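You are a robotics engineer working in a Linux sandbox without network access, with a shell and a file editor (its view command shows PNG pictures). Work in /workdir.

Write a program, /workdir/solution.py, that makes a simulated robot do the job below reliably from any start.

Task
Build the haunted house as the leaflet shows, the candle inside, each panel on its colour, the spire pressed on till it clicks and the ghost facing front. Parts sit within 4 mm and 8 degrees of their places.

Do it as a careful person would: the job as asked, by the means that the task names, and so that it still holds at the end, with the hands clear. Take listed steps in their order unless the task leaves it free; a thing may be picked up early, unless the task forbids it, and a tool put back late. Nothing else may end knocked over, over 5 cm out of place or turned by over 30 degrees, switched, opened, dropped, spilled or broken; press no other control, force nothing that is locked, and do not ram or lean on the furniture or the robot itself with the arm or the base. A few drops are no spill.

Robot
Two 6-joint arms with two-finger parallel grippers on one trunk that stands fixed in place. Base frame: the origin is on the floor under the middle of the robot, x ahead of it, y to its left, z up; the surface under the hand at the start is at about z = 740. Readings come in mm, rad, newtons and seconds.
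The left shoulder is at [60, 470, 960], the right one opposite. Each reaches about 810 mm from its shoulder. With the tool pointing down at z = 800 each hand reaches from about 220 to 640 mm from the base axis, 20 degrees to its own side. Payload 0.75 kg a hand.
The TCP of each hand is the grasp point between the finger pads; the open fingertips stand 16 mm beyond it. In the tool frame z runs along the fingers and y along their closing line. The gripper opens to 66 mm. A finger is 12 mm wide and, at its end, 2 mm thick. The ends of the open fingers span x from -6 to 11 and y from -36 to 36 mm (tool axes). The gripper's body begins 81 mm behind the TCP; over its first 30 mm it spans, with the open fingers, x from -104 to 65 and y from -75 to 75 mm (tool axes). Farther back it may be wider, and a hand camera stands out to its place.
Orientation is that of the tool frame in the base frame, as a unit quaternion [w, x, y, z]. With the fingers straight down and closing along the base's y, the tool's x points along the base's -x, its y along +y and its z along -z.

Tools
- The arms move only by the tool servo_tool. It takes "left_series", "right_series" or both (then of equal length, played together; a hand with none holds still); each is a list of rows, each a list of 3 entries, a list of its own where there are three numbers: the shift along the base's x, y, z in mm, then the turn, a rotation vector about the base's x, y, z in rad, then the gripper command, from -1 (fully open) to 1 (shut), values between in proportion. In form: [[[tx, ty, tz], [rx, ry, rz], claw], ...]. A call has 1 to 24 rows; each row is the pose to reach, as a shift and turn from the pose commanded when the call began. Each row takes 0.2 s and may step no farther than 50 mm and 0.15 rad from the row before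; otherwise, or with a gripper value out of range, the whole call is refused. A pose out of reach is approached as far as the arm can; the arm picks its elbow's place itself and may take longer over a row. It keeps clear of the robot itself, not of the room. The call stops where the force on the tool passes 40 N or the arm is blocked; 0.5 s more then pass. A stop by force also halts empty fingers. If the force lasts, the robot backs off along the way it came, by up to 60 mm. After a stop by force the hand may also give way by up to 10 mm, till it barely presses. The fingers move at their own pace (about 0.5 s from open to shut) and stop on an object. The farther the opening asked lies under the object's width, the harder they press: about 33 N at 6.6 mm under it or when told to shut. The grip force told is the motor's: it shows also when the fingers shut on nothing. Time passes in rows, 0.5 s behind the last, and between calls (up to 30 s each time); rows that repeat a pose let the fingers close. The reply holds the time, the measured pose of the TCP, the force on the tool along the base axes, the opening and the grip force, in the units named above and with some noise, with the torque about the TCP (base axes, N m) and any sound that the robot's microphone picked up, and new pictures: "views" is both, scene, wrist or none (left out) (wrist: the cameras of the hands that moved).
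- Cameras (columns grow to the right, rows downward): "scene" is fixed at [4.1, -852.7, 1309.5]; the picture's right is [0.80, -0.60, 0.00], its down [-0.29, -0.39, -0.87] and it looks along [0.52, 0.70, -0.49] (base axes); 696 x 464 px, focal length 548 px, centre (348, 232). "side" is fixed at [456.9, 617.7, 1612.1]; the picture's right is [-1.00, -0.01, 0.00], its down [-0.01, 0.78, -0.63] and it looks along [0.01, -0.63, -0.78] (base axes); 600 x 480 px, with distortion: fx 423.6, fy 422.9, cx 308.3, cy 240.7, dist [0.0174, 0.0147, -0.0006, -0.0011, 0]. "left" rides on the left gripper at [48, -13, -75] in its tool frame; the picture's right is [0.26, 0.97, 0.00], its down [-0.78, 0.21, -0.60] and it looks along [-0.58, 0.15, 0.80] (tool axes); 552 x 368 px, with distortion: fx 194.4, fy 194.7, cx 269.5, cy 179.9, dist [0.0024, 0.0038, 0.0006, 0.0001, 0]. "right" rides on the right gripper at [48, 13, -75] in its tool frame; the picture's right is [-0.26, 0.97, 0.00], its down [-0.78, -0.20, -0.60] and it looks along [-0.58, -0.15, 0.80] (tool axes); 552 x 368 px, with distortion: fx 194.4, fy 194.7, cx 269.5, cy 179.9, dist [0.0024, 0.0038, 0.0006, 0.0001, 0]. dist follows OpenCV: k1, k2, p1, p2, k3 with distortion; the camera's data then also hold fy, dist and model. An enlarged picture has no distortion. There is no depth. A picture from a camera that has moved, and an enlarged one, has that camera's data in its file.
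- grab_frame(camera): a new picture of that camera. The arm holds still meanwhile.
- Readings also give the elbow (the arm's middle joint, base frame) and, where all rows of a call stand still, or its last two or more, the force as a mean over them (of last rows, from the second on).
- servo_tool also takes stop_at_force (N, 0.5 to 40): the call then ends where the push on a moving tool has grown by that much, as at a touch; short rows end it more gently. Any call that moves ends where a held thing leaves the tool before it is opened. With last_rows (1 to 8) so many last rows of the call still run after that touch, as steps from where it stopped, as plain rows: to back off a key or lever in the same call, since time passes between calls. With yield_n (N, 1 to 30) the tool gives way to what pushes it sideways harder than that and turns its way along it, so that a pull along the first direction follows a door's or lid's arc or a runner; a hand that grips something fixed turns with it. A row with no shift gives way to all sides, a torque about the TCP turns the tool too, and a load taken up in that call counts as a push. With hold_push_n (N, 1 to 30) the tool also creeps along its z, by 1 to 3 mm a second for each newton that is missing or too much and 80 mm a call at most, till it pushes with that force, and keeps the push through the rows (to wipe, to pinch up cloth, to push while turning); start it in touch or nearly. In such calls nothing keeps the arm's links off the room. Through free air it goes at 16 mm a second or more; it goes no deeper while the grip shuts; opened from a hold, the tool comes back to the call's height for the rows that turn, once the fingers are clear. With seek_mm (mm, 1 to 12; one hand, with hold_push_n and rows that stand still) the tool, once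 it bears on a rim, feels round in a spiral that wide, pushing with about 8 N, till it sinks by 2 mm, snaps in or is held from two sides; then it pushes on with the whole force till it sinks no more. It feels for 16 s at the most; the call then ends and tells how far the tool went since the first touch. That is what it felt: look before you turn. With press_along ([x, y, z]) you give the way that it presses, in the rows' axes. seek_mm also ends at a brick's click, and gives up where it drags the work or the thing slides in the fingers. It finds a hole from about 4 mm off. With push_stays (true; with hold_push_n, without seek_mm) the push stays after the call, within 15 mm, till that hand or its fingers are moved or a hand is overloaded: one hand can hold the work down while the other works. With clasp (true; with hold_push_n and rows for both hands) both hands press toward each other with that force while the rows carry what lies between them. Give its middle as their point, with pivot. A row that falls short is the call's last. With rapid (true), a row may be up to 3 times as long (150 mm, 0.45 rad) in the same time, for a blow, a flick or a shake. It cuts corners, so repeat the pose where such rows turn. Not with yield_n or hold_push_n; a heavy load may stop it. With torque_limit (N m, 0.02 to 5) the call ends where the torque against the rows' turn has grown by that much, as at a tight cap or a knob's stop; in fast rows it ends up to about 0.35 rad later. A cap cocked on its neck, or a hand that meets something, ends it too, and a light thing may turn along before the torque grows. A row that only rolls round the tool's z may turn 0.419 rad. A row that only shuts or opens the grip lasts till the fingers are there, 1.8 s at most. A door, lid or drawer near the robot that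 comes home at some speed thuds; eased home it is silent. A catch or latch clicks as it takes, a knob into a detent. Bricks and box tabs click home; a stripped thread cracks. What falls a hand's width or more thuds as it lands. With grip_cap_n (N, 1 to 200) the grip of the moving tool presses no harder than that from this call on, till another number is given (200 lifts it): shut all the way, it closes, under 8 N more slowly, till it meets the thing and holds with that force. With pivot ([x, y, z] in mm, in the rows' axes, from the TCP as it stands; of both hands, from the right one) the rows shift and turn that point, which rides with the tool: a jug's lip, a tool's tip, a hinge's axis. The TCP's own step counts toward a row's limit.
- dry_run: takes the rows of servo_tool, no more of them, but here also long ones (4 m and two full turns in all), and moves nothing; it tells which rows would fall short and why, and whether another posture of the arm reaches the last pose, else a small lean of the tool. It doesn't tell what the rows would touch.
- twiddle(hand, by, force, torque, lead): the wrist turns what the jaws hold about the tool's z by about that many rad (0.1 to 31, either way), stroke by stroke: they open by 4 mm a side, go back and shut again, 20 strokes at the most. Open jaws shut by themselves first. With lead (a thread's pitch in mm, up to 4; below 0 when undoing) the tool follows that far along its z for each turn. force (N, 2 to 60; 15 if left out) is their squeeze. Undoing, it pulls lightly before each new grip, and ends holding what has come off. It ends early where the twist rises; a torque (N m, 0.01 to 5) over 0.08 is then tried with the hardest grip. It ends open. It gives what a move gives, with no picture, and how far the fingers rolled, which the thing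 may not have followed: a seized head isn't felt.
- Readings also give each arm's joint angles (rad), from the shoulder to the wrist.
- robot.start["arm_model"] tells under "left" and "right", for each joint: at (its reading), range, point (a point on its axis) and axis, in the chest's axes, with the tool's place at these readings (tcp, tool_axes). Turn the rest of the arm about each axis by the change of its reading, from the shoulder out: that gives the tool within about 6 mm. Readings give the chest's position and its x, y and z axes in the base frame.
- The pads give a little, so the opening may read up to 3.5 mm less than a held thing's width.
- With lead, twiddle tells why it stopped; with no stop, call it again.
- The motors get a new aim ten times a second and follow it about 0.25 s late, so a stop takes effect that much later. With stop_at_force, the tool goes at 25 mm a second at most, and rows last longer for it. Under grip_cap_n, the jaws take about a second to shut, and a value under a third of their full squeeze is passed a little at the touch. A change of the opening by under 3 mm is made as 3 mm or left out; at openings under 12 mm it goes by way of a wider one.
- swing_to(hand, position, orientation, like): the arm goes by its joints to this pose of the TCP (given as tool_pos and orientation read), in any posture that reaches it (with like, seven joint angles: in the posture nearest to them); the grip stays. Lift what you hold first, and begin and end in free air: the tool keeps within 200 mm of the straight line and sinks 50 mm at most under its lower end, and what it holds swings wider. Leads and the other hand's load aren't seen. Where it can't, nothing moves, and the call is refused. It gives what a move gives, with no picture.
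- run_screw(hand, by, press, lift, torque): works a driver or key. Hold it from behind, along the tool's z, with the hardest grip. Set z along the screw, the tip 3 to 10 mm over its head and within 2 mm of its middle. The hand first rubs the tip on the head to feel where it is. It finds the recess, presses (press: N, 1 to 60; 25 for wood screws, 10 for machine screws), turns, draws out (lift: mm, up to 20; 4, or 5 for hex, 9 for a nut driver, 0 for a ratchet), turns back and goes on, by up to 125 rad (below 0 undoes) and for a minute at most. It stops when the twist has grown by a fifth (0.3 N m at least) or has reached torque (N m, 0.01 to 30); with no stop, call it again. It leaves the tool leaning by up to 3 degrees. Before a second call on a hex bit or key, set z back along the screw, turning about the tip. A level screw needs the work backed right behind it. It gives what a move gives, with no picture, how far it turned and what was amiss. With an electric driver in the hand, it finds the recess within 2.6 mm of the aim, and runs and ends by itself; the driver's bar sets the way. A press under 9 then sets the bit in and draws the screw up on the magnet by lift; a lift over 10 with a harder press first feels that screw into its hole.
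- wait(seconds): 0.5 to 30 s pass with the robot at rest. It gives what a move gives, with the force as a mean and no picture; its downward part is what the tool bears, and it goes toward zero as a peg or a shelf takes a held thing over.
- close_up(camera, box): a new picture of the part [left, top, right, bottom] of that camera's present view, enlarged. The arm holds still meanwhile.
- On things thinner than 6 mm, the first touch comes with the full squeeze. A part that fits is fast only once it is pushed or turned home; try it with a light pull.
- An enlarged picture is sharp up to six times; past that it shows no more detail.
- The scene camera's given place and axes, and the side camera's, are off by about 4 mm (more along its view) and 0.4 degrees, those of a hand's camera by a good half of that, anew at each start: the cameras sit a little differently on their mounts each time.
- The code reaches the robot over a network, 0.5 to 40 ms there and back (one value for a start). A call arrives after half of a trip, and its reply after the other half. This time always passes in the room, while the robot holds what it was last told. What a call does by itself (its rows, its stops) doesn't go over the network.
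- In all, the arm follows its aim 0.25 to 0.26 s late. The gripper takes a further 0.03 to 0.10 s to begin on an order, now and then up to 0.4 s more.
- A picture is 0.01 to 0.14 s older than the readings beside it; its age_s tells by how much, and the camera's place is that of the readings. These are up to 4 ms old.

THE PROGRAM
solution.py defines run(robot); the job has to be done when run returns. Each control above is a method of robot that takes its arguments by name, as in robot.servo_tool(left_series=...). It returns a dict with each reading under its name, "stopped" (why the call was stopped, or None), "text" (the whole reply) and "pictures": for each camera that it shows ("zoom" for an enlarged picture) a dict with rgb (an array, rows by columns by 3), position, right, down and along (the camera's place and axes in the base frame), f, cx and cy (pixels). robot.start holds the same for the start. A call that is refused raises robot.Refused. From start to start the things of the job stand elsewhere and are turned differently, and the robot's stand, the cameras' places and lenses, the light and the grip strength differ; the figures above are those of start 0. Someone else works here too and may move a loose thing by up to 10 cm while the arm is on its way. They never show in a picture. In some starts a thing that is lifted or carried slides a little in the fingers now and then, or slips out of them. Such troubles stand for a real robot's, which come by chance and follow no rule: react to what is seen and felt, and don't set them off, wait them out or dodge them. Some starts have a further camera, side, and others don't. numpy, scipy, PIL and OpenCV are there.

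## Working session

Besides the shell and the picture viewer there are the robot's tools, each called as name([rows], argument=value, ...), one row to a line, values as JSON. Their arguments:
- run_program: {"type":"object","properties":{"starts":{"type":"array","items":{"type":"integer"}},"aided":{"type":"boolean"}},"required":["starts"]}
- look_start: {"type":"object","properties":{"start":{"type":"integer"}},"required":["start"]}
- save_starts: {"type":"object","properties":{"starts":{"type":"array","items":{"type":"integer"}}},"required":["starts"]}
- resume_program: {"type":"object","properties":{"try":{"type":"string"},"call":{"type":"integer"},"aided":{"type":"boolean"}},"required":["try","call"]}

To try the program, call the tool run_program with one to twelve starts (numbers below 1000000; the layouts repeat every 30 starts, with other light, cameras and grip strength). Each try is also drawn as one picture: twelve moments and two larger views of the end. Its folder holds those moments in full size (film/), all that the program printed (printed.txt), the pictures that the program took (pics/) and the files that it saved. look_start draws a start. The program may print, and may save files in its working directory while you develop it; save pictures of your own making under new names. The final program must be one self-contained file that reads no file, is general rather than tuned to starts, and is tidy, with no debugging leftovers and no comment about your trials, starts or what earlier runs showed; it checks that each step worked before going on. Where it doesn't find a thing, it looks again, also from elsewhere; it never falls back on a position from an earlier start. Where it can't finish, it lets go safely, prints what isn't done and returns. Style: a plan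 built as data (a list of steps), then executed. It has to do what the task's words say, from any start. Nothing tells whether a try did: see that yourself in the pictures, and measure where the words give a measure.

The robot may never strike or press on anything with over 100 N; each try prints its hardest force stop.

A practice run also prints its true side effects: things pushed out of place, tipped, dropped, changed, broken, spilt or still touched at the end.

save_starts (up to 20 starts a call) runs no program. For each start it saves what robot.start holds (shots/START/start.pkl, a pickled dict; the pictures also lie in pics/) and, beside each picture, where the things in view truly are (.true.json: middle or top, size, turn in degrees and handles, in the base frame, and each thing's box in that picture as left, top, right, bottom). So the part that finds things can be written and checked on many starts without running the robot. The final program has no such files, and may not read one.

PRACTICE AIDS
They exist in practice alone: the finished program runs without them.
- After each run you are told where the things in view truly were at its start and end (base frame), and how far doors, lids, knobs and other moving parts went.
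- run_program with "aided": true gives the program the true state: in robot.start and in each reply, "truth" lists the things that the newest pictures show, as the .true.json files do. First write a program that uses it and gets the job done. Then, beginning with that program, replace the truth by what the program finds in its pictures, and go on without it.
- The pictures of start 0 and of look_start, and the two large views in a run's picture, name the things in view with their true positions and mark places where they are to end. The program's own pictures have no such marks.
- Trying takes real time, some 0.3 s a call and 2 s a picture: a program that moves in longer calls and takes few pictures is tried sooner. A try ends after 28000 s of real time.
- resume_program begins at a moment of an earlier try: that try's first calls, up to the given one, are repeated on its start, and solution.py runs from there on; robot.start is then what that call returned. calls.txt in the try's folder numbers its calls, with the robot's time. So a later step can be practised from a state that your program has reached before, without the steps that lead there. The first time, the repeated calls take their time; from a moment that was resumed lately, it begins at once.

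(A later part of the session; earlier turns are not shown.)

```bash
cd /workdir; cat src/g_find.py
```

```text
# ---------------------------------------------------------------- finding

def light_and_tint(colours):
    light = colours.mean(-1)
    return light, colours - light[..., None]


class Template:
    """How some parts, taken as one body, look from all round: spots on them with their colours, and a halo."""

    INNER, HALO = 90, 36
    WAYS = np.array([tool_axes(2.39996 * k, np.arccos(1 - (k + 0.5) / 60)) for k in range(120)])

    def __init__(self, parts):
        self.parts, self.model = parts, parts[0][1]
        corners = np.concatenate([apply(T, model.corners) for T, model in parts])
        self.middle = (corners.min(0) + corners.max(0)) / 2
        self.radius = np.linalg.norm(corners - self.middle, axis=1).max()
        solids = [solid for _, model in parts for solid in model.solids]
        self.colours, numbers = np.unique([solid.colour for solid in solids], axis=0, return_inverse=True)
        self.numbers = dict(zip(map(id, solids), numbers.ravel()))

    @functools.lru_cache(None)
    def seen_along(self, way):
        axes, random = self.WAYS[way], np.random.default_rng(0)
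        rim = 6 + 0.1 * self.radius
        ticks, pitch = np.linspace(-1, 1, 48, retstep=True)
        plane = np.stack(np.meshgrid(ticks, ticks), -1).reshape(-1, 2) @ axes[:, :2].T * (self.radius + 1.5 * rim)
        eye, aloft = -500 * axes[:, 2], pose(5000 * UP - self.middle)
        rays = unit(plane - eye)
        depth, solids, _, _ = cast(eye + 5000 * UP, rays, [(None, aloft @ T, model) for T, model in self.parts])
        hits = np.flatnonzero(solids)
        numbers = np.array([self.numbers[solid] for solid in solids[hits]])
        chosen = np.resize(np.argsort(random.exponential(size=len(hits)) * np.sqrt(np.bincount(numbers)[numbers])), self.INNER)
        away = cv2.distanceTransform((solids == 0).reshape(48, 48).astype(np.uint8), cv2.DIST_L2, 3).ravel()
        halo = np.argsort(np.abs(away * pitch * (self.radius + 1.5 * rim) - rim) + 3 * random.random(len(away)))[:self.HALO]
        return self.middle + np.r_[eye + (rays * depth[:, None])[hits[chosen]], plane[halo]], numbers[chosen]

    def spots(self, views):
        """For each view of the body its spots, then its halo, and the numbers of the spots' colours."""
        sights = np.einsum('ni,nij->nj', views[:, :3, :3] @ self.middle + views[:, :3, 3], views[:, :3, :3])
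        ways, which = np.unique((sights @ self.WAYS[:, :, 2].T).argmax(1), return_inverse=True)
        return [np.array(column)[which] for column in zip(*map(self.seen_along, ways))]


def search_step(model):
    return max(5.0, model.radius / 9)


class Palette:
    """A picture's colours, balanced on the table, for searching things in it."""

    def __init__(self, picture, camera, scenery):
        self.picture, self.camera, self.maps = picture, camera, {}
        width, height = picture.size
        grid = np.stack(np.meshgrid(np.arange(1.5, width + 2, 4), np.arange(1.5, height + 2, 4)), -1)
        rays = picture.rays(grid.reshape(-1, 2)) @ camera[:3, :3].T
        depth, solids, _, _ = cast(camera[:3, 3], rays, scenery)
        spots = camera[:3, 3] + rays * depth[:, None]
        self.depth = cv2.erode(np.where(solids, depth, 1e4).reshape(grid.shape[:2]), np.ones((2, 2)))
        colours = cv2.GaussianBlur(picture.log, (0, 0), 0.8) - log_colour(TABLE).astype(np.float32)
        bare = (solids == 0) & (spots[:, 0] > 260) & (spots[:, 0] < 640) & (np.abs(spots[:, 1]) < 560)
        light, tint = light_and_tint(sample(cv2.blur(colours, (3, 3)), grid).reshape(-1, 3)[thinned(bare, 900)])
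        if len(light) > 100:
            likely = (light > np.percentile(light, 85) - 0.35) * np.exp(-(tint ** 2).sum(1) / 0.15 ** 2)
            kin = (np.linalg.norm(tint[:, None] - tint, axis=-1) < 0.02) * likely
            table = kin[kin.sum(1).argmax()] > 0
            picture.arm.balance = np.median(light[table]) + np.median(tint[table], axis=0)
        light, self.tint = light_and_tint(colours - picture.arm.balance.astype(np.float32))
        off_tint = (self.tint ** 2).sum(-1)
        table = np.exp(-0.5 * (off_tint / 0.025 ** 2 + (light / 0.3) ** 2))
        self.light = light - cv2.GaussianBlur(light * table, (0, 0), 22) / (cv2.GaussianBlur(table, (0, 0), 22) + 0.005)
        self.no_table = 1 - np.exp(-0.5 * (off_tint / 0.04 ** 2 + (self.light / np.where(self.light > 0, 0.11, 0.4)) ** 2))

    def likeness(self, colour):
        """For each pixel, from 0 to 1, how well it shows this colour."""
        if tuple(colour) not in self.maps:
            light, tint = light_and_tint(colour - log_colour(TABLE))
            off_tint = ((self.tint - tint) ** 2).sum(-1) / (0.045 + 0.25 * norm(tint)) ** 2
            off_light = ((self.light - light) / np.where(self.light > light, 0.3, 0.55)) ** 2
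            self.maps[tuple(colour)] = (np.exp(-0.5 * (off_tint + off_light)) * self.no_table).astype(np.float32)
        return self.maps[tuple(colour)]

    def lookup(self, seen):
        """The rows and columns of points in the camera's frame, and how far behind them the known things lie."""
        pixels = np.rint(self.picture.pixels(seen.astype(np.float32)))
        inside = self.picture.holds(pixels, 0)
        columns, rows = np.moveaxis((pixels * inside[..., None]).astype(int), -1, 0)
        return rows, columns, inside * self.depth[rows // 4, columns // 4] - np.linalg.norm(seen, axis=-1)

    def scores(self, template, poses):
        """How well the template's colours show at each pose, and end at its outline."""
        views = inverse(self.camera) @ poses
        points, numbers = template.spots(views)
        rows, columns, behind = self.lookup(points @ views[:, :3, :3].transpose(0, 2, 1) + views[:, None, :3, 3])
        maps, n = np.array([self.likeness(colour) for colour in template.colours]), template.INNER
        inner = ((behind[:, :n] > -8) * (maps[numbers, rows[:, :n], columns[:, :n]] - 0.15)).mean(1)
        halo, bare, at = behind[:, n:] > -40, behind[:, n:] > 3000, (rows[:, n:], columns[:, n:])
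        outer = ((halo * np.maximum(maps.max(0)[at], 0.6 * bare * self.no_table[at])).sum(1) + 1) / (halo.sum(1) + 2)
        return inner - outer * min(1.0, 45 / template.radius)

    def sightings(self, template, places, rest, most=5):
        """The likeliest poses of a thing that rests in this way on one of these places, with their scores."""
        model = template.model
        step, random = search_step(model), np.random.default_rng(3)
        likeness = cv2.GaussianBlur(np.max([self.likeness(colour) for colour in template.colours], axis=0), (0, 0), 3)
        rows, columns, behind = self.lookup(apply(inverse(self.camera), places + apply(rest, model.middle)))
        chosen = places[thinned((behind > -8) * likeness[rows, columns] > 0.12, 1500)]
        if not len(chosen):
            return []
        turns = model.turns if rest[2, 2] > 0.99 else 1
        yaws = np.arange(0, 360 / turns, 18) if turns else [0]
        trials = np.concatenate([flat_poses(chosen, np.full(len(chosen), yaw * DEG)) @ rest for yaw in yaws])
        scores = np.concatenate([self.scores(template, trials[k:k + 2000]) for k in range(0, len(trials), 2000)])
        found = []
        while len(found) < 2 * most and scores.max() > -0.15:
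            T = trials[scores.argmax()]
            apart = np.linalg.norm(trials[:, :3, 3] - T[:3, 3], axis=1) / model.radius
            scores[apart + np.linalg.norm(trials[:, :3, :3] - T[:3, :3], axis=(1, 2)) / 2 < 0.9] = -1
            for size in (0.7, 0.4, 0.2, 0.1):
                noise = random.normal(size=(80, 3)) * size * (np.arange(80) > 0)[:, None]
                middle = apply(T, model.middle)
                nearby = flat_poses(middle + noise * [step, step, 0], noise[:, 2] * 15 * DEG) @ pose(-middle) @ T
                rated = self.scores(template, nearby)
                T = nearby[rated.argmax()]
            found.append((rated.max(), T))
        found.sort(key=lambda entry: -entry[0])
        return [(score, T) for k, (score, T) in enumerate(found)
                if not any(norm((T - other)[:3, 3]) < 0.4 * model.radius and np.allclose(T[:3, :3], other[:3, :3], atol=0.4)
                           for _, other in found[:k])][:most]


def patch(middle, length, width):
    return np.array([(middle[0] + i * length, middle[1] + j * width, BOARD_Z) for i in (-1, 0, 1) for j in (-1, 0, 1)])


def landmarks(thing, T=None):
    """Some points of a thing, for judging how well it shows."""
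    model = thing.model
    points = model.cloud[thinned(model.cloud[:, 2] >= min(0, model.high[2]) - 0.5, 24)]
    return apply(thing.pose if T is None else T, points)


def around(points, margin):
    return (points + margin * np.r_[np.eye(3), -np.eye(3)][:, None]).reshape(-1, 3)


def support(thing):
    """The thing on the table that this one rides on, or else itself."""
    return support(thing.holder) if isinstance(thing.holder, Thing) else thing


def away_from(seen):
    """A bias against lines of sight that have been used."""
    return lambda sights: sum((4 * np.exp(2 * (sights @ sight - 1)) for sight in seen), np.zeros(len(sights)))


STILL, NUDGED = np.zeros(6), spread(0.8, 0.05, 0.02, 0.4)


class Finder:
    """Calibrates the arms on the base, and finds things and finds them again."""

    OVERVIEWS = [(400, 370), (560, 360), (380, 130), (580, 140), (470, 520), (320, 400)]

    def __init__(self, scene, mover):
        self.scene, self.mover = scene, mover
        self.overviews, self.postures = [], {arm: [] for arm in scene.arms}

    def survey(self):
        scene = self.scene
        for arm in scene.arms:
            arm.get_in_step()
        for arm in scene.arms:
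            self.mover.park(arm.mate)
            self.calibrate(arm)
            for x, y in self.OVERVIEWS[:3]:
                self.overview(arm, (x, y * arm.flank))
        for thing in scene.things.values():
            if not thing.found and thing.holder is None:
                self.search(thing)
        corners = np.concatenate([apply(thing.pose, thing.model.corners) for thing in scene.present()])
        scene.floor, scene.front, scene.back = TABLE_Z, corners[:, 0].min(), corners[:, 0].max() + 10
        self.overviews = []

    def calibrate(self, arm):
        """Looks at the base from six unlike postures, which tells how the joints truly stand."""
        base, seen = self.scene.things['base'], 0
        for distance, slope in [(480, 60), (330, 45), (330, 65), (380, 35), (300, 50), (330, 50)] * 2:
            points = landmarks(base) if base.found else patch((460, 0), 150, 150)
            if seen < 6 and self.look_from_elsewhere(arm, points, distance, slope=slope, through=[base]):
                picture = self.scene.picture(arm, points + 0.3 * (points - points.mean(0)) if seen else None)
                seen += base.found and self.track(picture, base, STILL) or self.identify(picture, base)
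        if seen < 4:
            raise Trouble(f'the {arm.side} camera does not find the base')

    def look_from_elsewhere(self, arm, points, distance, **wishes):
        there = self.mover.watch(arm, points, distance, unlike=self.postures[arm][-8:], **wishes)
        self.postures[arm].append(arm.q)
        return there

    def overview(self, arm, middle):
        if self.look_from_elsewhere(arm, patch(middle, 150, 220), 470, slope=60, through=self.scene.present()):
            picture = self.scene.picture(arm, patch(middle, 190, 270))
            hands = [entry for entry in self.scene.scenery(arm) if entry[0] in self.scene.arms]
            self.overviews.append((picture, picture.pose, hands))

    def viewer(self, point):
        """The empty hand that is best placed to look at a point."""
        return max(self.scene.arms, key=lambda arm: arm.flank * point[1] - 1000 * bool(arm.held))

    def places(self, thing, near):
        """Points where a thing may rest: on the table, or on top of a board if it may have fallen there."""
        step = search_step(thing.model)
        places = np.stack(np.meshgrid(np.arange(*TABLE_X, step), np.arange(*TABLE_Y, step), [TABLE_Z]), -1).reshape(-1, 3)
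        for board in map(self.scene.things.get, ['base', *RACKED]) if thing.home else ():
            top = board.model.solids[0]
            places[(np.abs(apply(inverse(board.pose), places) - top.middle) < top.half)[:, :2].all(1), 2] = board.pose[2, 3]
        return places if near is None else places[np.linalg.norm(places[:, :2] - near[:2], axis=1) < 170]

    def sightings(self, palette, thing, near=None):
        """Where a thing may be by its colours: its scores, holders and poses."""
        scene, model, template = self.scene, thing.model, Template(self.scene.parts(thing))
        space = Space([(other.pose, other.model) for other in scene.present(scene.family(thing))], 0)
        found = [(palette.scores(template, host.pose @ spot[None])[0] + 0.3, host, host.pose @ spot)
                 for host, spot in thing.haunts.items() if host.found]
        for rest in model.rests if thing.home or thing.name == 'ghost' else model.rests[:1]:
            found += [(score, None, T) for score, T in palette.sightings(template, self.places(thing, near), rest)
                      if space.clearance([(T, model)], 0) > -7][:3]
        return [entry for entry in found if entry[0] > -0.05]

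    def identify(self, picture, thing, near=None):
        """Finds a thing in a picture by its colours and then by its outline; True if it is there."""
        scene = self.scene
        palette = Palette(picture, picture.pose, scene.scenery(picture.arm, scene.family(thing)))
        before, fits = (thing.holder, thing.local, thing.placed), []
        for score, holder, T in self.sightings(palette, thing, near):
            local = T if holder is None else inverse(holder.pose) @ T
            thing.put(holder, local, spread(6, 0.5, 1, 7))
            fit = scene.fit(picture, thing, laden=True)
            if fit.sound() and fit.share > 0.6:
                fits.append((fit.share + 0.5 * score, holder, local, fit))
        if not fits:
            thing.put(*before[:2], spread(2, 0.5, 1, 2))
            thing.placed = before[2]
            return False
        _, holder, local, fit = max(fits, key=lambda entry: entry[0])
        thing.put(holder, local, IN_RACK * 2 if holder else spread(60, 0.3, 0.2 + 2 * (local[2, 2] < 0.99), 30))
        scene.take(picture, thing, fit)
        if thing.name == 'ghost':
            thing.model = ghost_model(False)
            self.find_face(picture, thing)
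        self.track(picture, thing, STILL)
        return True

    def confirm(self, arm, thing):
        """Whether a thing that was just found also shows along another line of sight; if not, it is forgotten."""
        seen = [self.sight(arm, thing)]
        for slope in (40, 55):
            if self.mover.watch(arm, landmarks(thing), 180 + thing.model.radius, slope=slope, bias=away_from(seen)):
                if self.track(self.scene.picture(arm, around(landmarks(thing), 45)), thing, NUDGED, (1, 4)):
                    return True
                seen.append(self.sight(arm, thing))
        thing.placed = len(seen) == 1
        return thing.placed

    def sight(self, arm, thing):
        return unit(apply(thing.pose, thing.model.middle) - (arm.pose @ arm.eye)[:3, 3])

    def search(self, thing, near=None):
        """Follows up the likeliest sightings in the overviews with a close look, and takes more of them when they run out."""
        scene, tried, hints, read = self.scene, [], [], 0
        thing.placed = False
        flanks = (1, -1) if near is None or near[1] > 0 else (-1, 1)
        places = [(x, y * flank) for x, y in self.OVERVIEWS[3:] + self.OVERVIEWS[:3] for flank in flanks]
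        places = places if near is None else [near] * 3 + sorted(places, key=lambda place: norm(near[:2] - place))[:6]
        while True:
            for picture, camera, hands in self.overviews[read:]:
                known = [(other, other.pose, other.model) for other in scene.present()]
                hints += self.sightings(Palette(picture, camera, hands + known), thing)
            read = len(self.overviews)
            hints = [hint for hint in hints if sum(norm(hint[2][:3, 3] - spot) < 45 for spot in tried) < 1 + (hint[0] > 0.3)]
            if hints and len(tried) < 4 + read:
                T = max(hints, key=lambda hint: hint[0])[2]
                tried.append(T[:3, 3])
                arm, points = self.viewer(T[:3, 3]), landmarks(thing, T)
                if self.look_from_elsewhere(arm, points, 200 + thing.model.radius, slope=45):
                    if self.identify(scene.picture(arm, around(points, 45)), thing, T[:3, 3]) and self.confirm(arm, thing):
                        return True
            elif places:
                place = places.pop(0)
                self.overview(self.viewer(place), place)
            else:
                return False

    def find_again(self, thing):
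        """Looks for a thing, and first for what it rides on, where it was last and then farther round."""
        if support(thing) is not thing and not self.find_again(support(thing)):
            return False
        place = apply(thing.pose, thing.model.middle)
        arm = self.viewer(place)
        self.mover.park(arm.mate)
        for slope in (50, 35) if thing.placed else ():
            if self.look_from_elsewhere(arm, landmarks(thing), 220 + thing.model.radius, slope=slope):
                picture = self.scene.picture(arm, around(landmarks(thing), 100))
                if self.track(picture, thing, NUDGED if thing.holder is None else IN_RACK) or self.identify(picture, thing, place):
                    break
        else:
            self.overviews = []
            if not self.search(thing, place if place[2] > 0.5 * TABLE_Z else None):
                return False
        thing.missed = False
        return True

    def track(self, picture, thing, doubt, scales=(1, 4, 10)):
        """Measures a thing that may have shifted by about this much, or by a good deal more if that fits better."""
        scene, belief, needed = self.scene, self.scene.belief, 0.0
        before, best = belief.cover, (None, belief.cover)
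        for scale in scales if doubt.any() else (1,):
            belief.cover = before.copy()
            thing.loosen(scale * doubt)
            fit = scene.fit(picture, thing)
            if fit.sound(expected=scale <= 1) and fit.share > needed:
                best, needed = (fit, belief.cover), fit.share + 0.15
            needed = max(needed, 0.8)
            if needed > 1:
                break
        fit, belief.cover = best
        if fit:
            scene.take(picture, thing, fit)
        return bool(fit)

    def find_face(self, picture, ghost):
        """Tries the ghost's turns for one at which dark eyes and mouth show with white above and below; True if that is news."""
        yaws = np.arange(0, 360, 3) * DEG
        poses = ghost.pose @ flat_poses(np.zeros((len(yaws), 3)), yaws)
        spots = np.array([[apply(T, FACE + height * UP) for height in (0, -5, 5)] for T in poses])
        rays = spots - picture.pose[:3, 3]
        depth = cast(picture.pose[:3, 3], unit(rays).reshape(-1, 3), self.scene.scenery(picture.arm, [ghost]))[0]
        pixels = picture.pixels(apply(inverse(picture.pose), spots))
        shown = ((depth.reshape(rays.shape[:-1]) > np.linalg.norm(rays, axis=-1)) & picture.holds(pixels)).all(1)
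        shown &= np.einsum('nij,kj,nki->nk', poses[:, :3, :3], unit(FACE * [1, 1, 0]), unit(rays[:, 0])) < -0.35
        light = sample(cv2.GaussianBlur(picture.log, (0, 0), 1.2), pixels).mean(-1)
        dark = np.clip(light[:, 1:].min(1) - light[:, 0], 0, 1.5)
        best = (shown * (dark - 0.35)).sum(1).argmax()
        if (dark[best][shown[best]] > 0.45).sum() < max(2, shown[best].sum()) or ghost.model.turns and np.cos(yaws[best]) > 0.92:
            return False
        ghost.model = ghost_model(True)
        ghost.put(ghost.holder, ghost.local @ flat_pose(0, 0, 0, yaws[best]), spread(1, 0.5, 1, 1))
        self.scene.belief.loosen(ghost.span, np.diag(spread(0, 0, 0, 4) ** 2))
        self.track(picture, ghost, STILL)
        return True
```

```bash
cd /workdir; cat src/i_handle.py
```

```text
# ---------------------------------------------------------------- handling

GRIPPED = np.array([1.0, 0.7, 1.0, 1.5 * DEG, 2 * DEG, 1.5 * DEG])
SLID = np.array([1.0, 0.15, 1.0, 0.4 * DEG, 2 * DEG, 0.4 * DEG])
SET_DOWN, WOBBLED = spread(1.5, 1.5, 1.5, 2), spread(0.8, 0.05, 0.3, 0.4)


def frame_of(holder):
    return np.eye(4) if holder is None else holder.pose


def has_slid(arm):
    slide = to_twist(pose(-PAD) @ arm.held.local @ inverse(arm.grip) @ pose(PAD))
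    return norm(slide[:3]) > 6 or abs(slide[4]) > 6 * DEG


class Handler:
    """Picks things up, passes them on and puts them down, and watches how that goes."""

    def __init__(self, scene, mover, finder):
        self.scene, self.mover, self.finder = scene, mover, finder
        self.vantages = {thing: [] for thing in scene.things.values()}
        self.refusals = {thing: 0 for thing in scene.things.values()}

    # looking

    def look_at(self, arm, thing, doubt, scales=(1, 4, 10)):
        """Measures a thing and what it rides on; True if it is there."""
        picture = self.scene.picture(arm, around(landmarks(thing), 40))
        if support(thing) is not thing:
            self.finder.track(picture, support(thing), NUDGED, (1, 4))
        return self.finder.track(picture, thing, doubt, scales)

    def look_in_hand(self, arm, doubt=SLID):
        """Measures the held thing; unless it shows where it was gripped, the other hand looks too."""
        if not self.finder.track(self.scene.picture(arm), arm.held, doubt, (1, 4)) or has_slid(arm):
            self.look_from_aside(arm, doubt)
        self.check_grip(arm)

    def look_from_aside(self, arm, doubt):
        """Measures the held thing with the other hand's camera, across the fingers; True if it shows."""
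        other, across, seen = arm.mate, arm.pose[:3, 1], []
        for slope in (25, 45):
            if self.mover.watch(other, landmarks(arm.held), 220, slope=slope,
                                bias=lambda sights: away_from(seen)(sights) - 3 * (sights @ across) ** 2):
                if self.look_at(other, arm.held, doubt):
                    return True
            seen.append(self.finder.sight(other, arm.held))
        return False

    def check_grip(self, arm):
        """Calls for a new route if the held thing has slid far in the fingers."""
        if has_slid(arm):
            arm.grip = arm.held.local
            raise Trouble(f'the {arm.held.name} has slid in the fingers')

    def post_observer(self, arm, points, stages):
        """Brings the other hand to where it sees these points from the side, clear of the arm's coming poses."""
        other = arm.mate
        coming = [limb for T in stages for limb in self.mover.laden(arm, arm.posture(T))]
        sight = unit((points.mean(0) - (stages[0] @ arm.eye)[:3, 3]) * [1, 1, 0])
        if not self.mover.watch(other, points, 230, slope=35, bias=lambda sights: 1.5 * (sights @ sight) ** 2,
                                obstacles=coming, unlike=self.vantages[arm.held]):
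            self.mover.park(other)
        self.vantages[arm.held].append(other.q)

    # taking

    def reach(self, arm, thing, grasp, gape):
        """Brings the open hand round a thing, looking at it on the way there."""
        def goal(distance):
            return backed(thing.pose @ grasp.pose, distance)

        def look(share):
            if in_air:
                self.look_at(arm, thing, STILL)
            elif not self.look_at(arm, thing, share * (NUDGED if thing.holder is None else WOBBLED)):
                raise Lost(thing)

        in_air = thing.holder in self.scene.arms
        arm.fingers(grasp.width + gape)
        space = self.mover.space_for(arm)
        distance = STANDOFF
        for farther in np.linspace(STANDOFF, 110, 5)[1:]:
            q = arm.posture(goal(farther))
            room = space.clearance(arm.body(q), 20) if np.isfinite(arm.chain.strain(q)) else 0
            if room < 6:
                break
            if room >= 20 and farther > 70:
                distance = farther
        self.mover.travel(arm, arm.posture(goal(distance)), alone=in_air)
        if distance > STANDOFF:
            look(1)
            arm.glide(goal(STANDOFF), 14)
        look(1)
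        miss = np.zeros(3)
        for tolerance in (2.5, 3.5, 4.5) if thing.model.turns > 1 else (2.2, 2.8, 3.5):
            arm.glide(goal(22), 7)
            look(0.25)
            for distance in (10, 0):
                arm.glide(pose(np.clip(miss / 3, -2, 2)) @ goal(distance), 5)
            L('reach miss', (inverse(arm.pose) @ goal(0))[:3, 3], gap(arm.pose, goal(0))[3:] / DEG)
            miss = apply(goal(0), PAD) - apply(arm.pose, PAD)
            if norm(miss) < tolerance:
                return
            arm.glide(goal(STANDOFF), 10)
        raise Trouble(f'the fingers do not get round the {thing.name}')

    def grip(self, arm, thing, grasp):
        """Shuts the fingers, which centre the thing and square it to their pads."""
        off = to_twist(pose(-PAD) @ inverse(arm.pose) @ thing.pose @ grasp.pose @ pose(PAD)) * [1, 0, 1, 0, 1, 0]
        arm.fingers(0, 5)
        L('grip', arm.opening, off * [1, 1, 1, 57, 57, 57])
        if not max(grasp.width - 5.5, 1.5) < arm.opening < grasp.width + 1.5:
            raise Lost(thing)
        thing.put(arm, pose(PAD) @ from_twist(off) @ pose(-PAD) @ inverse(grasp.pose), GRIPPED)
        arm.held, arm.held_width, arm.grip = thing, arm.opening, thing.local

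    def seize(self, thing, hold):
        """Gets a grip on a thing, or else draws the open hand back."""
        arm = hold.arm
        thing.count_as(hold.start)
        if thing.holder not in self.scene.arms:
            self.mover.make_way(arm, [arm.posture(backed(thing.pose @ hold.grasp.pose, d)) for d in (0, STANDOFF, 110)])
        try:
            self.reach(arm, thing, hold.grasp, hold.gape)
            self.grip(arm, thing, hold.grasp)
        except Trouble:
            if norm(arm.pose[:3, 3] - (thing.pose @ hold.grasp.pose)[:3, 3]) < STANDOFF - 10:
                self.withdraw(arm, hold.grasp.width + hold.gape)
            raise

    def take(self, thing, hold):
        """Lifts a thing, or leaves it where it is if it sticks."""
        arm, thing.home = hold.arm, (thing.holder, thing.local)
        self.seize(thing, hold)
        start = arm.pose
        arm.glide(raised(start, LIFT), 5, free=False)
        L('lifted', gap(start, arm.pose)[:3], arm.force)
        if arm.pose[2, 3] < start[2, 3] + LIFT - 8:
            arm.glide(start, 5, free=False)
            thing.put(*thing.home, SET_DOWN)
            self.let_go(arm)
            raise Lost(thing)
        self.look_in_hand(arm)

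    def withdraw(self, arm, opening):
        arm.fingers(opening, 4)
        for distance in (STANDOFF, STANDOFF / 2):
            path = arm.line(backed(arm.pose, distance), 8)
            if path:
                arm.follow(path)
                break

    def let_go(self, arm):
        """Takes the load off the arm, opens the fingers and draws them back."""
        arm.held = None
        arm.follow([arm.q], free=False)
        self.withdraw(arm, arm.held_width + 2 + GAPE)

    def pass_on(self, thing, first, second):
        giver, taker = first.arm, second.arm
        meeting = giver.posture(first.end @ inverse(thing.local))
        self.mover.make_way(giver, [meeting])
        self.mover.travel(giver, meeting)
        if not self.look_from_aside(giver, SLID) and not self.look_at(giver, thing, SLID):
            raise Trouble(f'the {thing.name} does not show in the hand')
        self.check_grip(giver)
        self.seize(thing, Hold(taker, second.grasp, thing.pose @ inverse(first.end) @ second.start, second.end))
        self.let_go(giver)
        self.look_in_hand(taker, SLID / 4)

    # putting

    def look_at_seat(self, arm, marks, points):
        """Measures the held thing, and the things that mark its seat, with both cameras."""
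        thing, seen = arm.held, set()
        for viewer in (arm.mate, arm):
            picture = self.scene.picture(viewer, None if viewer is arm else around(points, 45))
            for target in marks + [thing]:
                doubt = SLID if target is thing else NUDGED if target is marks[0] else NUDGED / 3
                if self.finder.track(picture, target, doubt * (target not in seen), (1, 4, 10) if target is thing else (1, 4)):
                    seen.add(target)
            if marks and thing.name == 'ghost' and thing.model.turns and self.finder.find_face(picture, thing):
                raise Trouble('the ghost faces another way')
        if marks and not seen.intersection(marks):
            raise Lost(marks[0])
        if thing not in seen:
            raise Trouble(f'the {thing.name} does not show in the hand')
        self.check_grip(arm)

    def lower(self, arm, host, spot, entry):
        """Puts the held thing down on a spot, given in the host's frame; it enters there by some depth.

        If it keeps meeting the rim, the aim goes round the spot.
        """
        thing = arm.held
        foot = np.array([0, 0, thing.model.low[2]])

        def seat():
            count = self.refusals[thing]
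            return frame_of(host) @ pose(1.3 * (count > 1) * rot_z(2.4 * count)[:, 0]) @ spot

        def goal(height):
            return raised(seat(), height) @ inverse(thing.local)

        marks = [part for part in self.scene.family(host) if part is host
                 or Space([(part.pose, part.model)], 0).clearance([(seat(), thing.model)], 2) < 2] if host else []
        points = np.r_[landmarks(thing, raised(seat(), entry + 5)),
                       apply(seat(), foot + entry * UP) + 14 * np.r_[np.eye(3)[:2], -np.eye(3)[:2]]]
        self.post_observer(arm, points, [goal(entry + 5), goal(entry + HOVER + 20), goal(0), backed(goal(0), STANDOFF)])
        self.mover.travel(arm, arm.posture(goal(entry + HOVER)))
        self.look_at_seat(arm, marks, points)
        miss = np.zeros(3)
        for tolerance in np.linspace(1.1, 1.9, 5) + 2 * (entry == 0):
            aim = pose(np.clip(miss / 5, -1, 1) * [1, 1, 0])
            for height in (16, 10, 6, 3):
                arm.glide(aim @ goal(entry + height), 3.5)
                if height == 10:
                    self.look_at_seat(arm, marks, points)
                miss = apply(seat(), foot) - apply(thing.pose, foot)
                L('miss', height, miss + entry * UP, gap(thing.pose, seat())[3:] / DEG)
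            if norm(miss[:2]) < tolerance:
                if self.descend(arm, goal, entry) and self.is_down(arm, seat(), entry):
                    self.refusals[thing] = 0
                    return
                self.refusals[thing] += 1
                miss = 2 * (apply(seat(), foot) - apply(thing.pose, foot)) * (self.refusals[thing] < 2)
            arm.glide(raised(arm.pose, (goal(entry + HOVER) - arm.pose)[2, 3]), 6, free=False)
        raise Trouble(f'the {thing.name} does not go in')

    def descend(self, arm, goal, entry):
        """Goes down in stages while the thing follows; True if it got all the way."""
        for height in [*np.arange(entry - 10, 6, -16), 0]:
            arm.glide(goal(height), 3.5, free=False)
            for push in (3, 6, 10):
                L('   at', height, 'left', gap(goal(height), arm.pose)[:3], arm.force)
                if arm.pose[2, 3] - goal(height)[2, 3] < (3.5 if height else 0.2 * push + arm.held.model.snap):
                    break
                arm.glide(goal(height - 1), 3.5, free=False, push=-push * UP)
            if arm.pose[2, 3] - goal(height)[2, 3] > (5 if height else 4 + arm.held.model.snap):
                return False
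        return True

    def is_down(self, arm, seat, entry):
        """Whether the held thing may be let go: all its foot is in the hole, or it stands over its foot."""
        model = arm.held.model
        self.look_at(arm.mate, arm.held, SLID)
        L('is down', gap(seat, arm.held.pose) * [1, 1, 1, 57, 57, 57])
        off = inverse(seat) @ arm.held.pose
        foot = apply(off, model.foot)
        steady = norm((apply(off, model.middle) - foot.mean(0))[:2]) < 0.6 * model.foot[:, 0].max()
        return foot[:, 2].max() - model.low[2] < np.clip(entry - 1.5, 4.5, 11.5) and bool(entry or steady)

    def press(self, arm, most):
        """Presses the held thing down until it clicks, or until the force is up to so many newtons."""
        for push in range(12, most, 3):
            if not arm.clicked and arm.force[2] < most:
                arm.follow([arm.q], free=False, push=-push * UP, rest=3)
                L('press', push, arm.pose[:3, 3], arm.force, arm.clicked)
        return arm.clicked

    def press_again(self, thing, hold):
        host, spot, hold.arm.clicked = thing.holder, thing.local, False
        self.seize(thing, hold)
        thing.fast = self.press(hold.arm, 28)
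        self.leave(hold.arm, host, spot)

    def put(self, arm, host, spot, entry):
        thing, arm.clicked = arm.held, False
        self.lower(arm, host, spot, entry)
        thing.fast = bool(entry and thing.model.snap) and self.press(arm, 22)
        self.leave(arm, host, spot)

    def leave(self, arm, host, spot):
        """Lets go of the held thing, and sees whether it stays on its spot."""
        thing = arm.held
        thing.put(host, spot, SET_DOWN)
        if host:
            thing.haunts[host] = spot
        self.let_go(arm)
        if not self.look_at(arm.mate, thing, SET_DOWN, (0, 2, 5)):
            raise Lost(thing)
        self.look_at(arm, thing, STILL)

    def lay_down(self, arm):
        """Lets go of the held thing just above a free part of the table."""
        thing, space = arm.held, self.mover.space_for(arm)
        others = Space([(other.pose, other.model) for other in self.scene.present([thing])], 0)
        for x, y, tilt in itertools.product(range(int(self.scene.front) + 130, 600, 40), range(150, 560, 40), (0, 0.6)):
            tool = pose((x, arm.flank * y, 0), tool_axes(0, tilt))
            tool = raised(tool, TABLE_Z + 3 - apply(tool @ thing.local, thing.model.corners)[:, 2].min())
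            q = arm.posture(tool)
            if (np.isfinite(arm.chain.strain(q)) and others.clearance([(tool @ thing.local, thing.model)], 40) >= 40
                    and space.clearance(arm.body(q), 5) >= 5 and self.mover.go(arm, q)):
                thing.hand_to(None, SET_DOWN)
                thing.missed = True
                return self.let_go(arm)
        raise Trouble(f'there is no room to put the {thing.name} down')

    def tow(self, host, handle, hold, move):
        """Slides a host by a part that sits in it."""
        arm, seat = hold.arm, handle.local
        self.mover.park(arm.mate)
        self.seize(handle, hold)
        start, shift = handle.pose, (move @ handle.pose - handle.pose)[:3, 3]
        try:
            arm.glide(towing(handle, move) @ arm.pose, 6, free=False, push=6 * unit(shift) - 2 * UP, rest=3)
        finally:
            done = (handle.pose - start)[:3, 3] * [1, 1, 0]
            turn = yaw_of(move) * norm(done) / norm(shift)
            host.put(None, flat_pose(*(start[:3, 3] + done), turn) @ pose(-start[:3, 3]) @ host.pose, spread(4, 0.3, 0.2, 4))
            handle.put(host, seat, SET_DOWN / 2)
            L('towed', shift, done, turn / DEG, arm.force)
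            self.let_go(arm)
```

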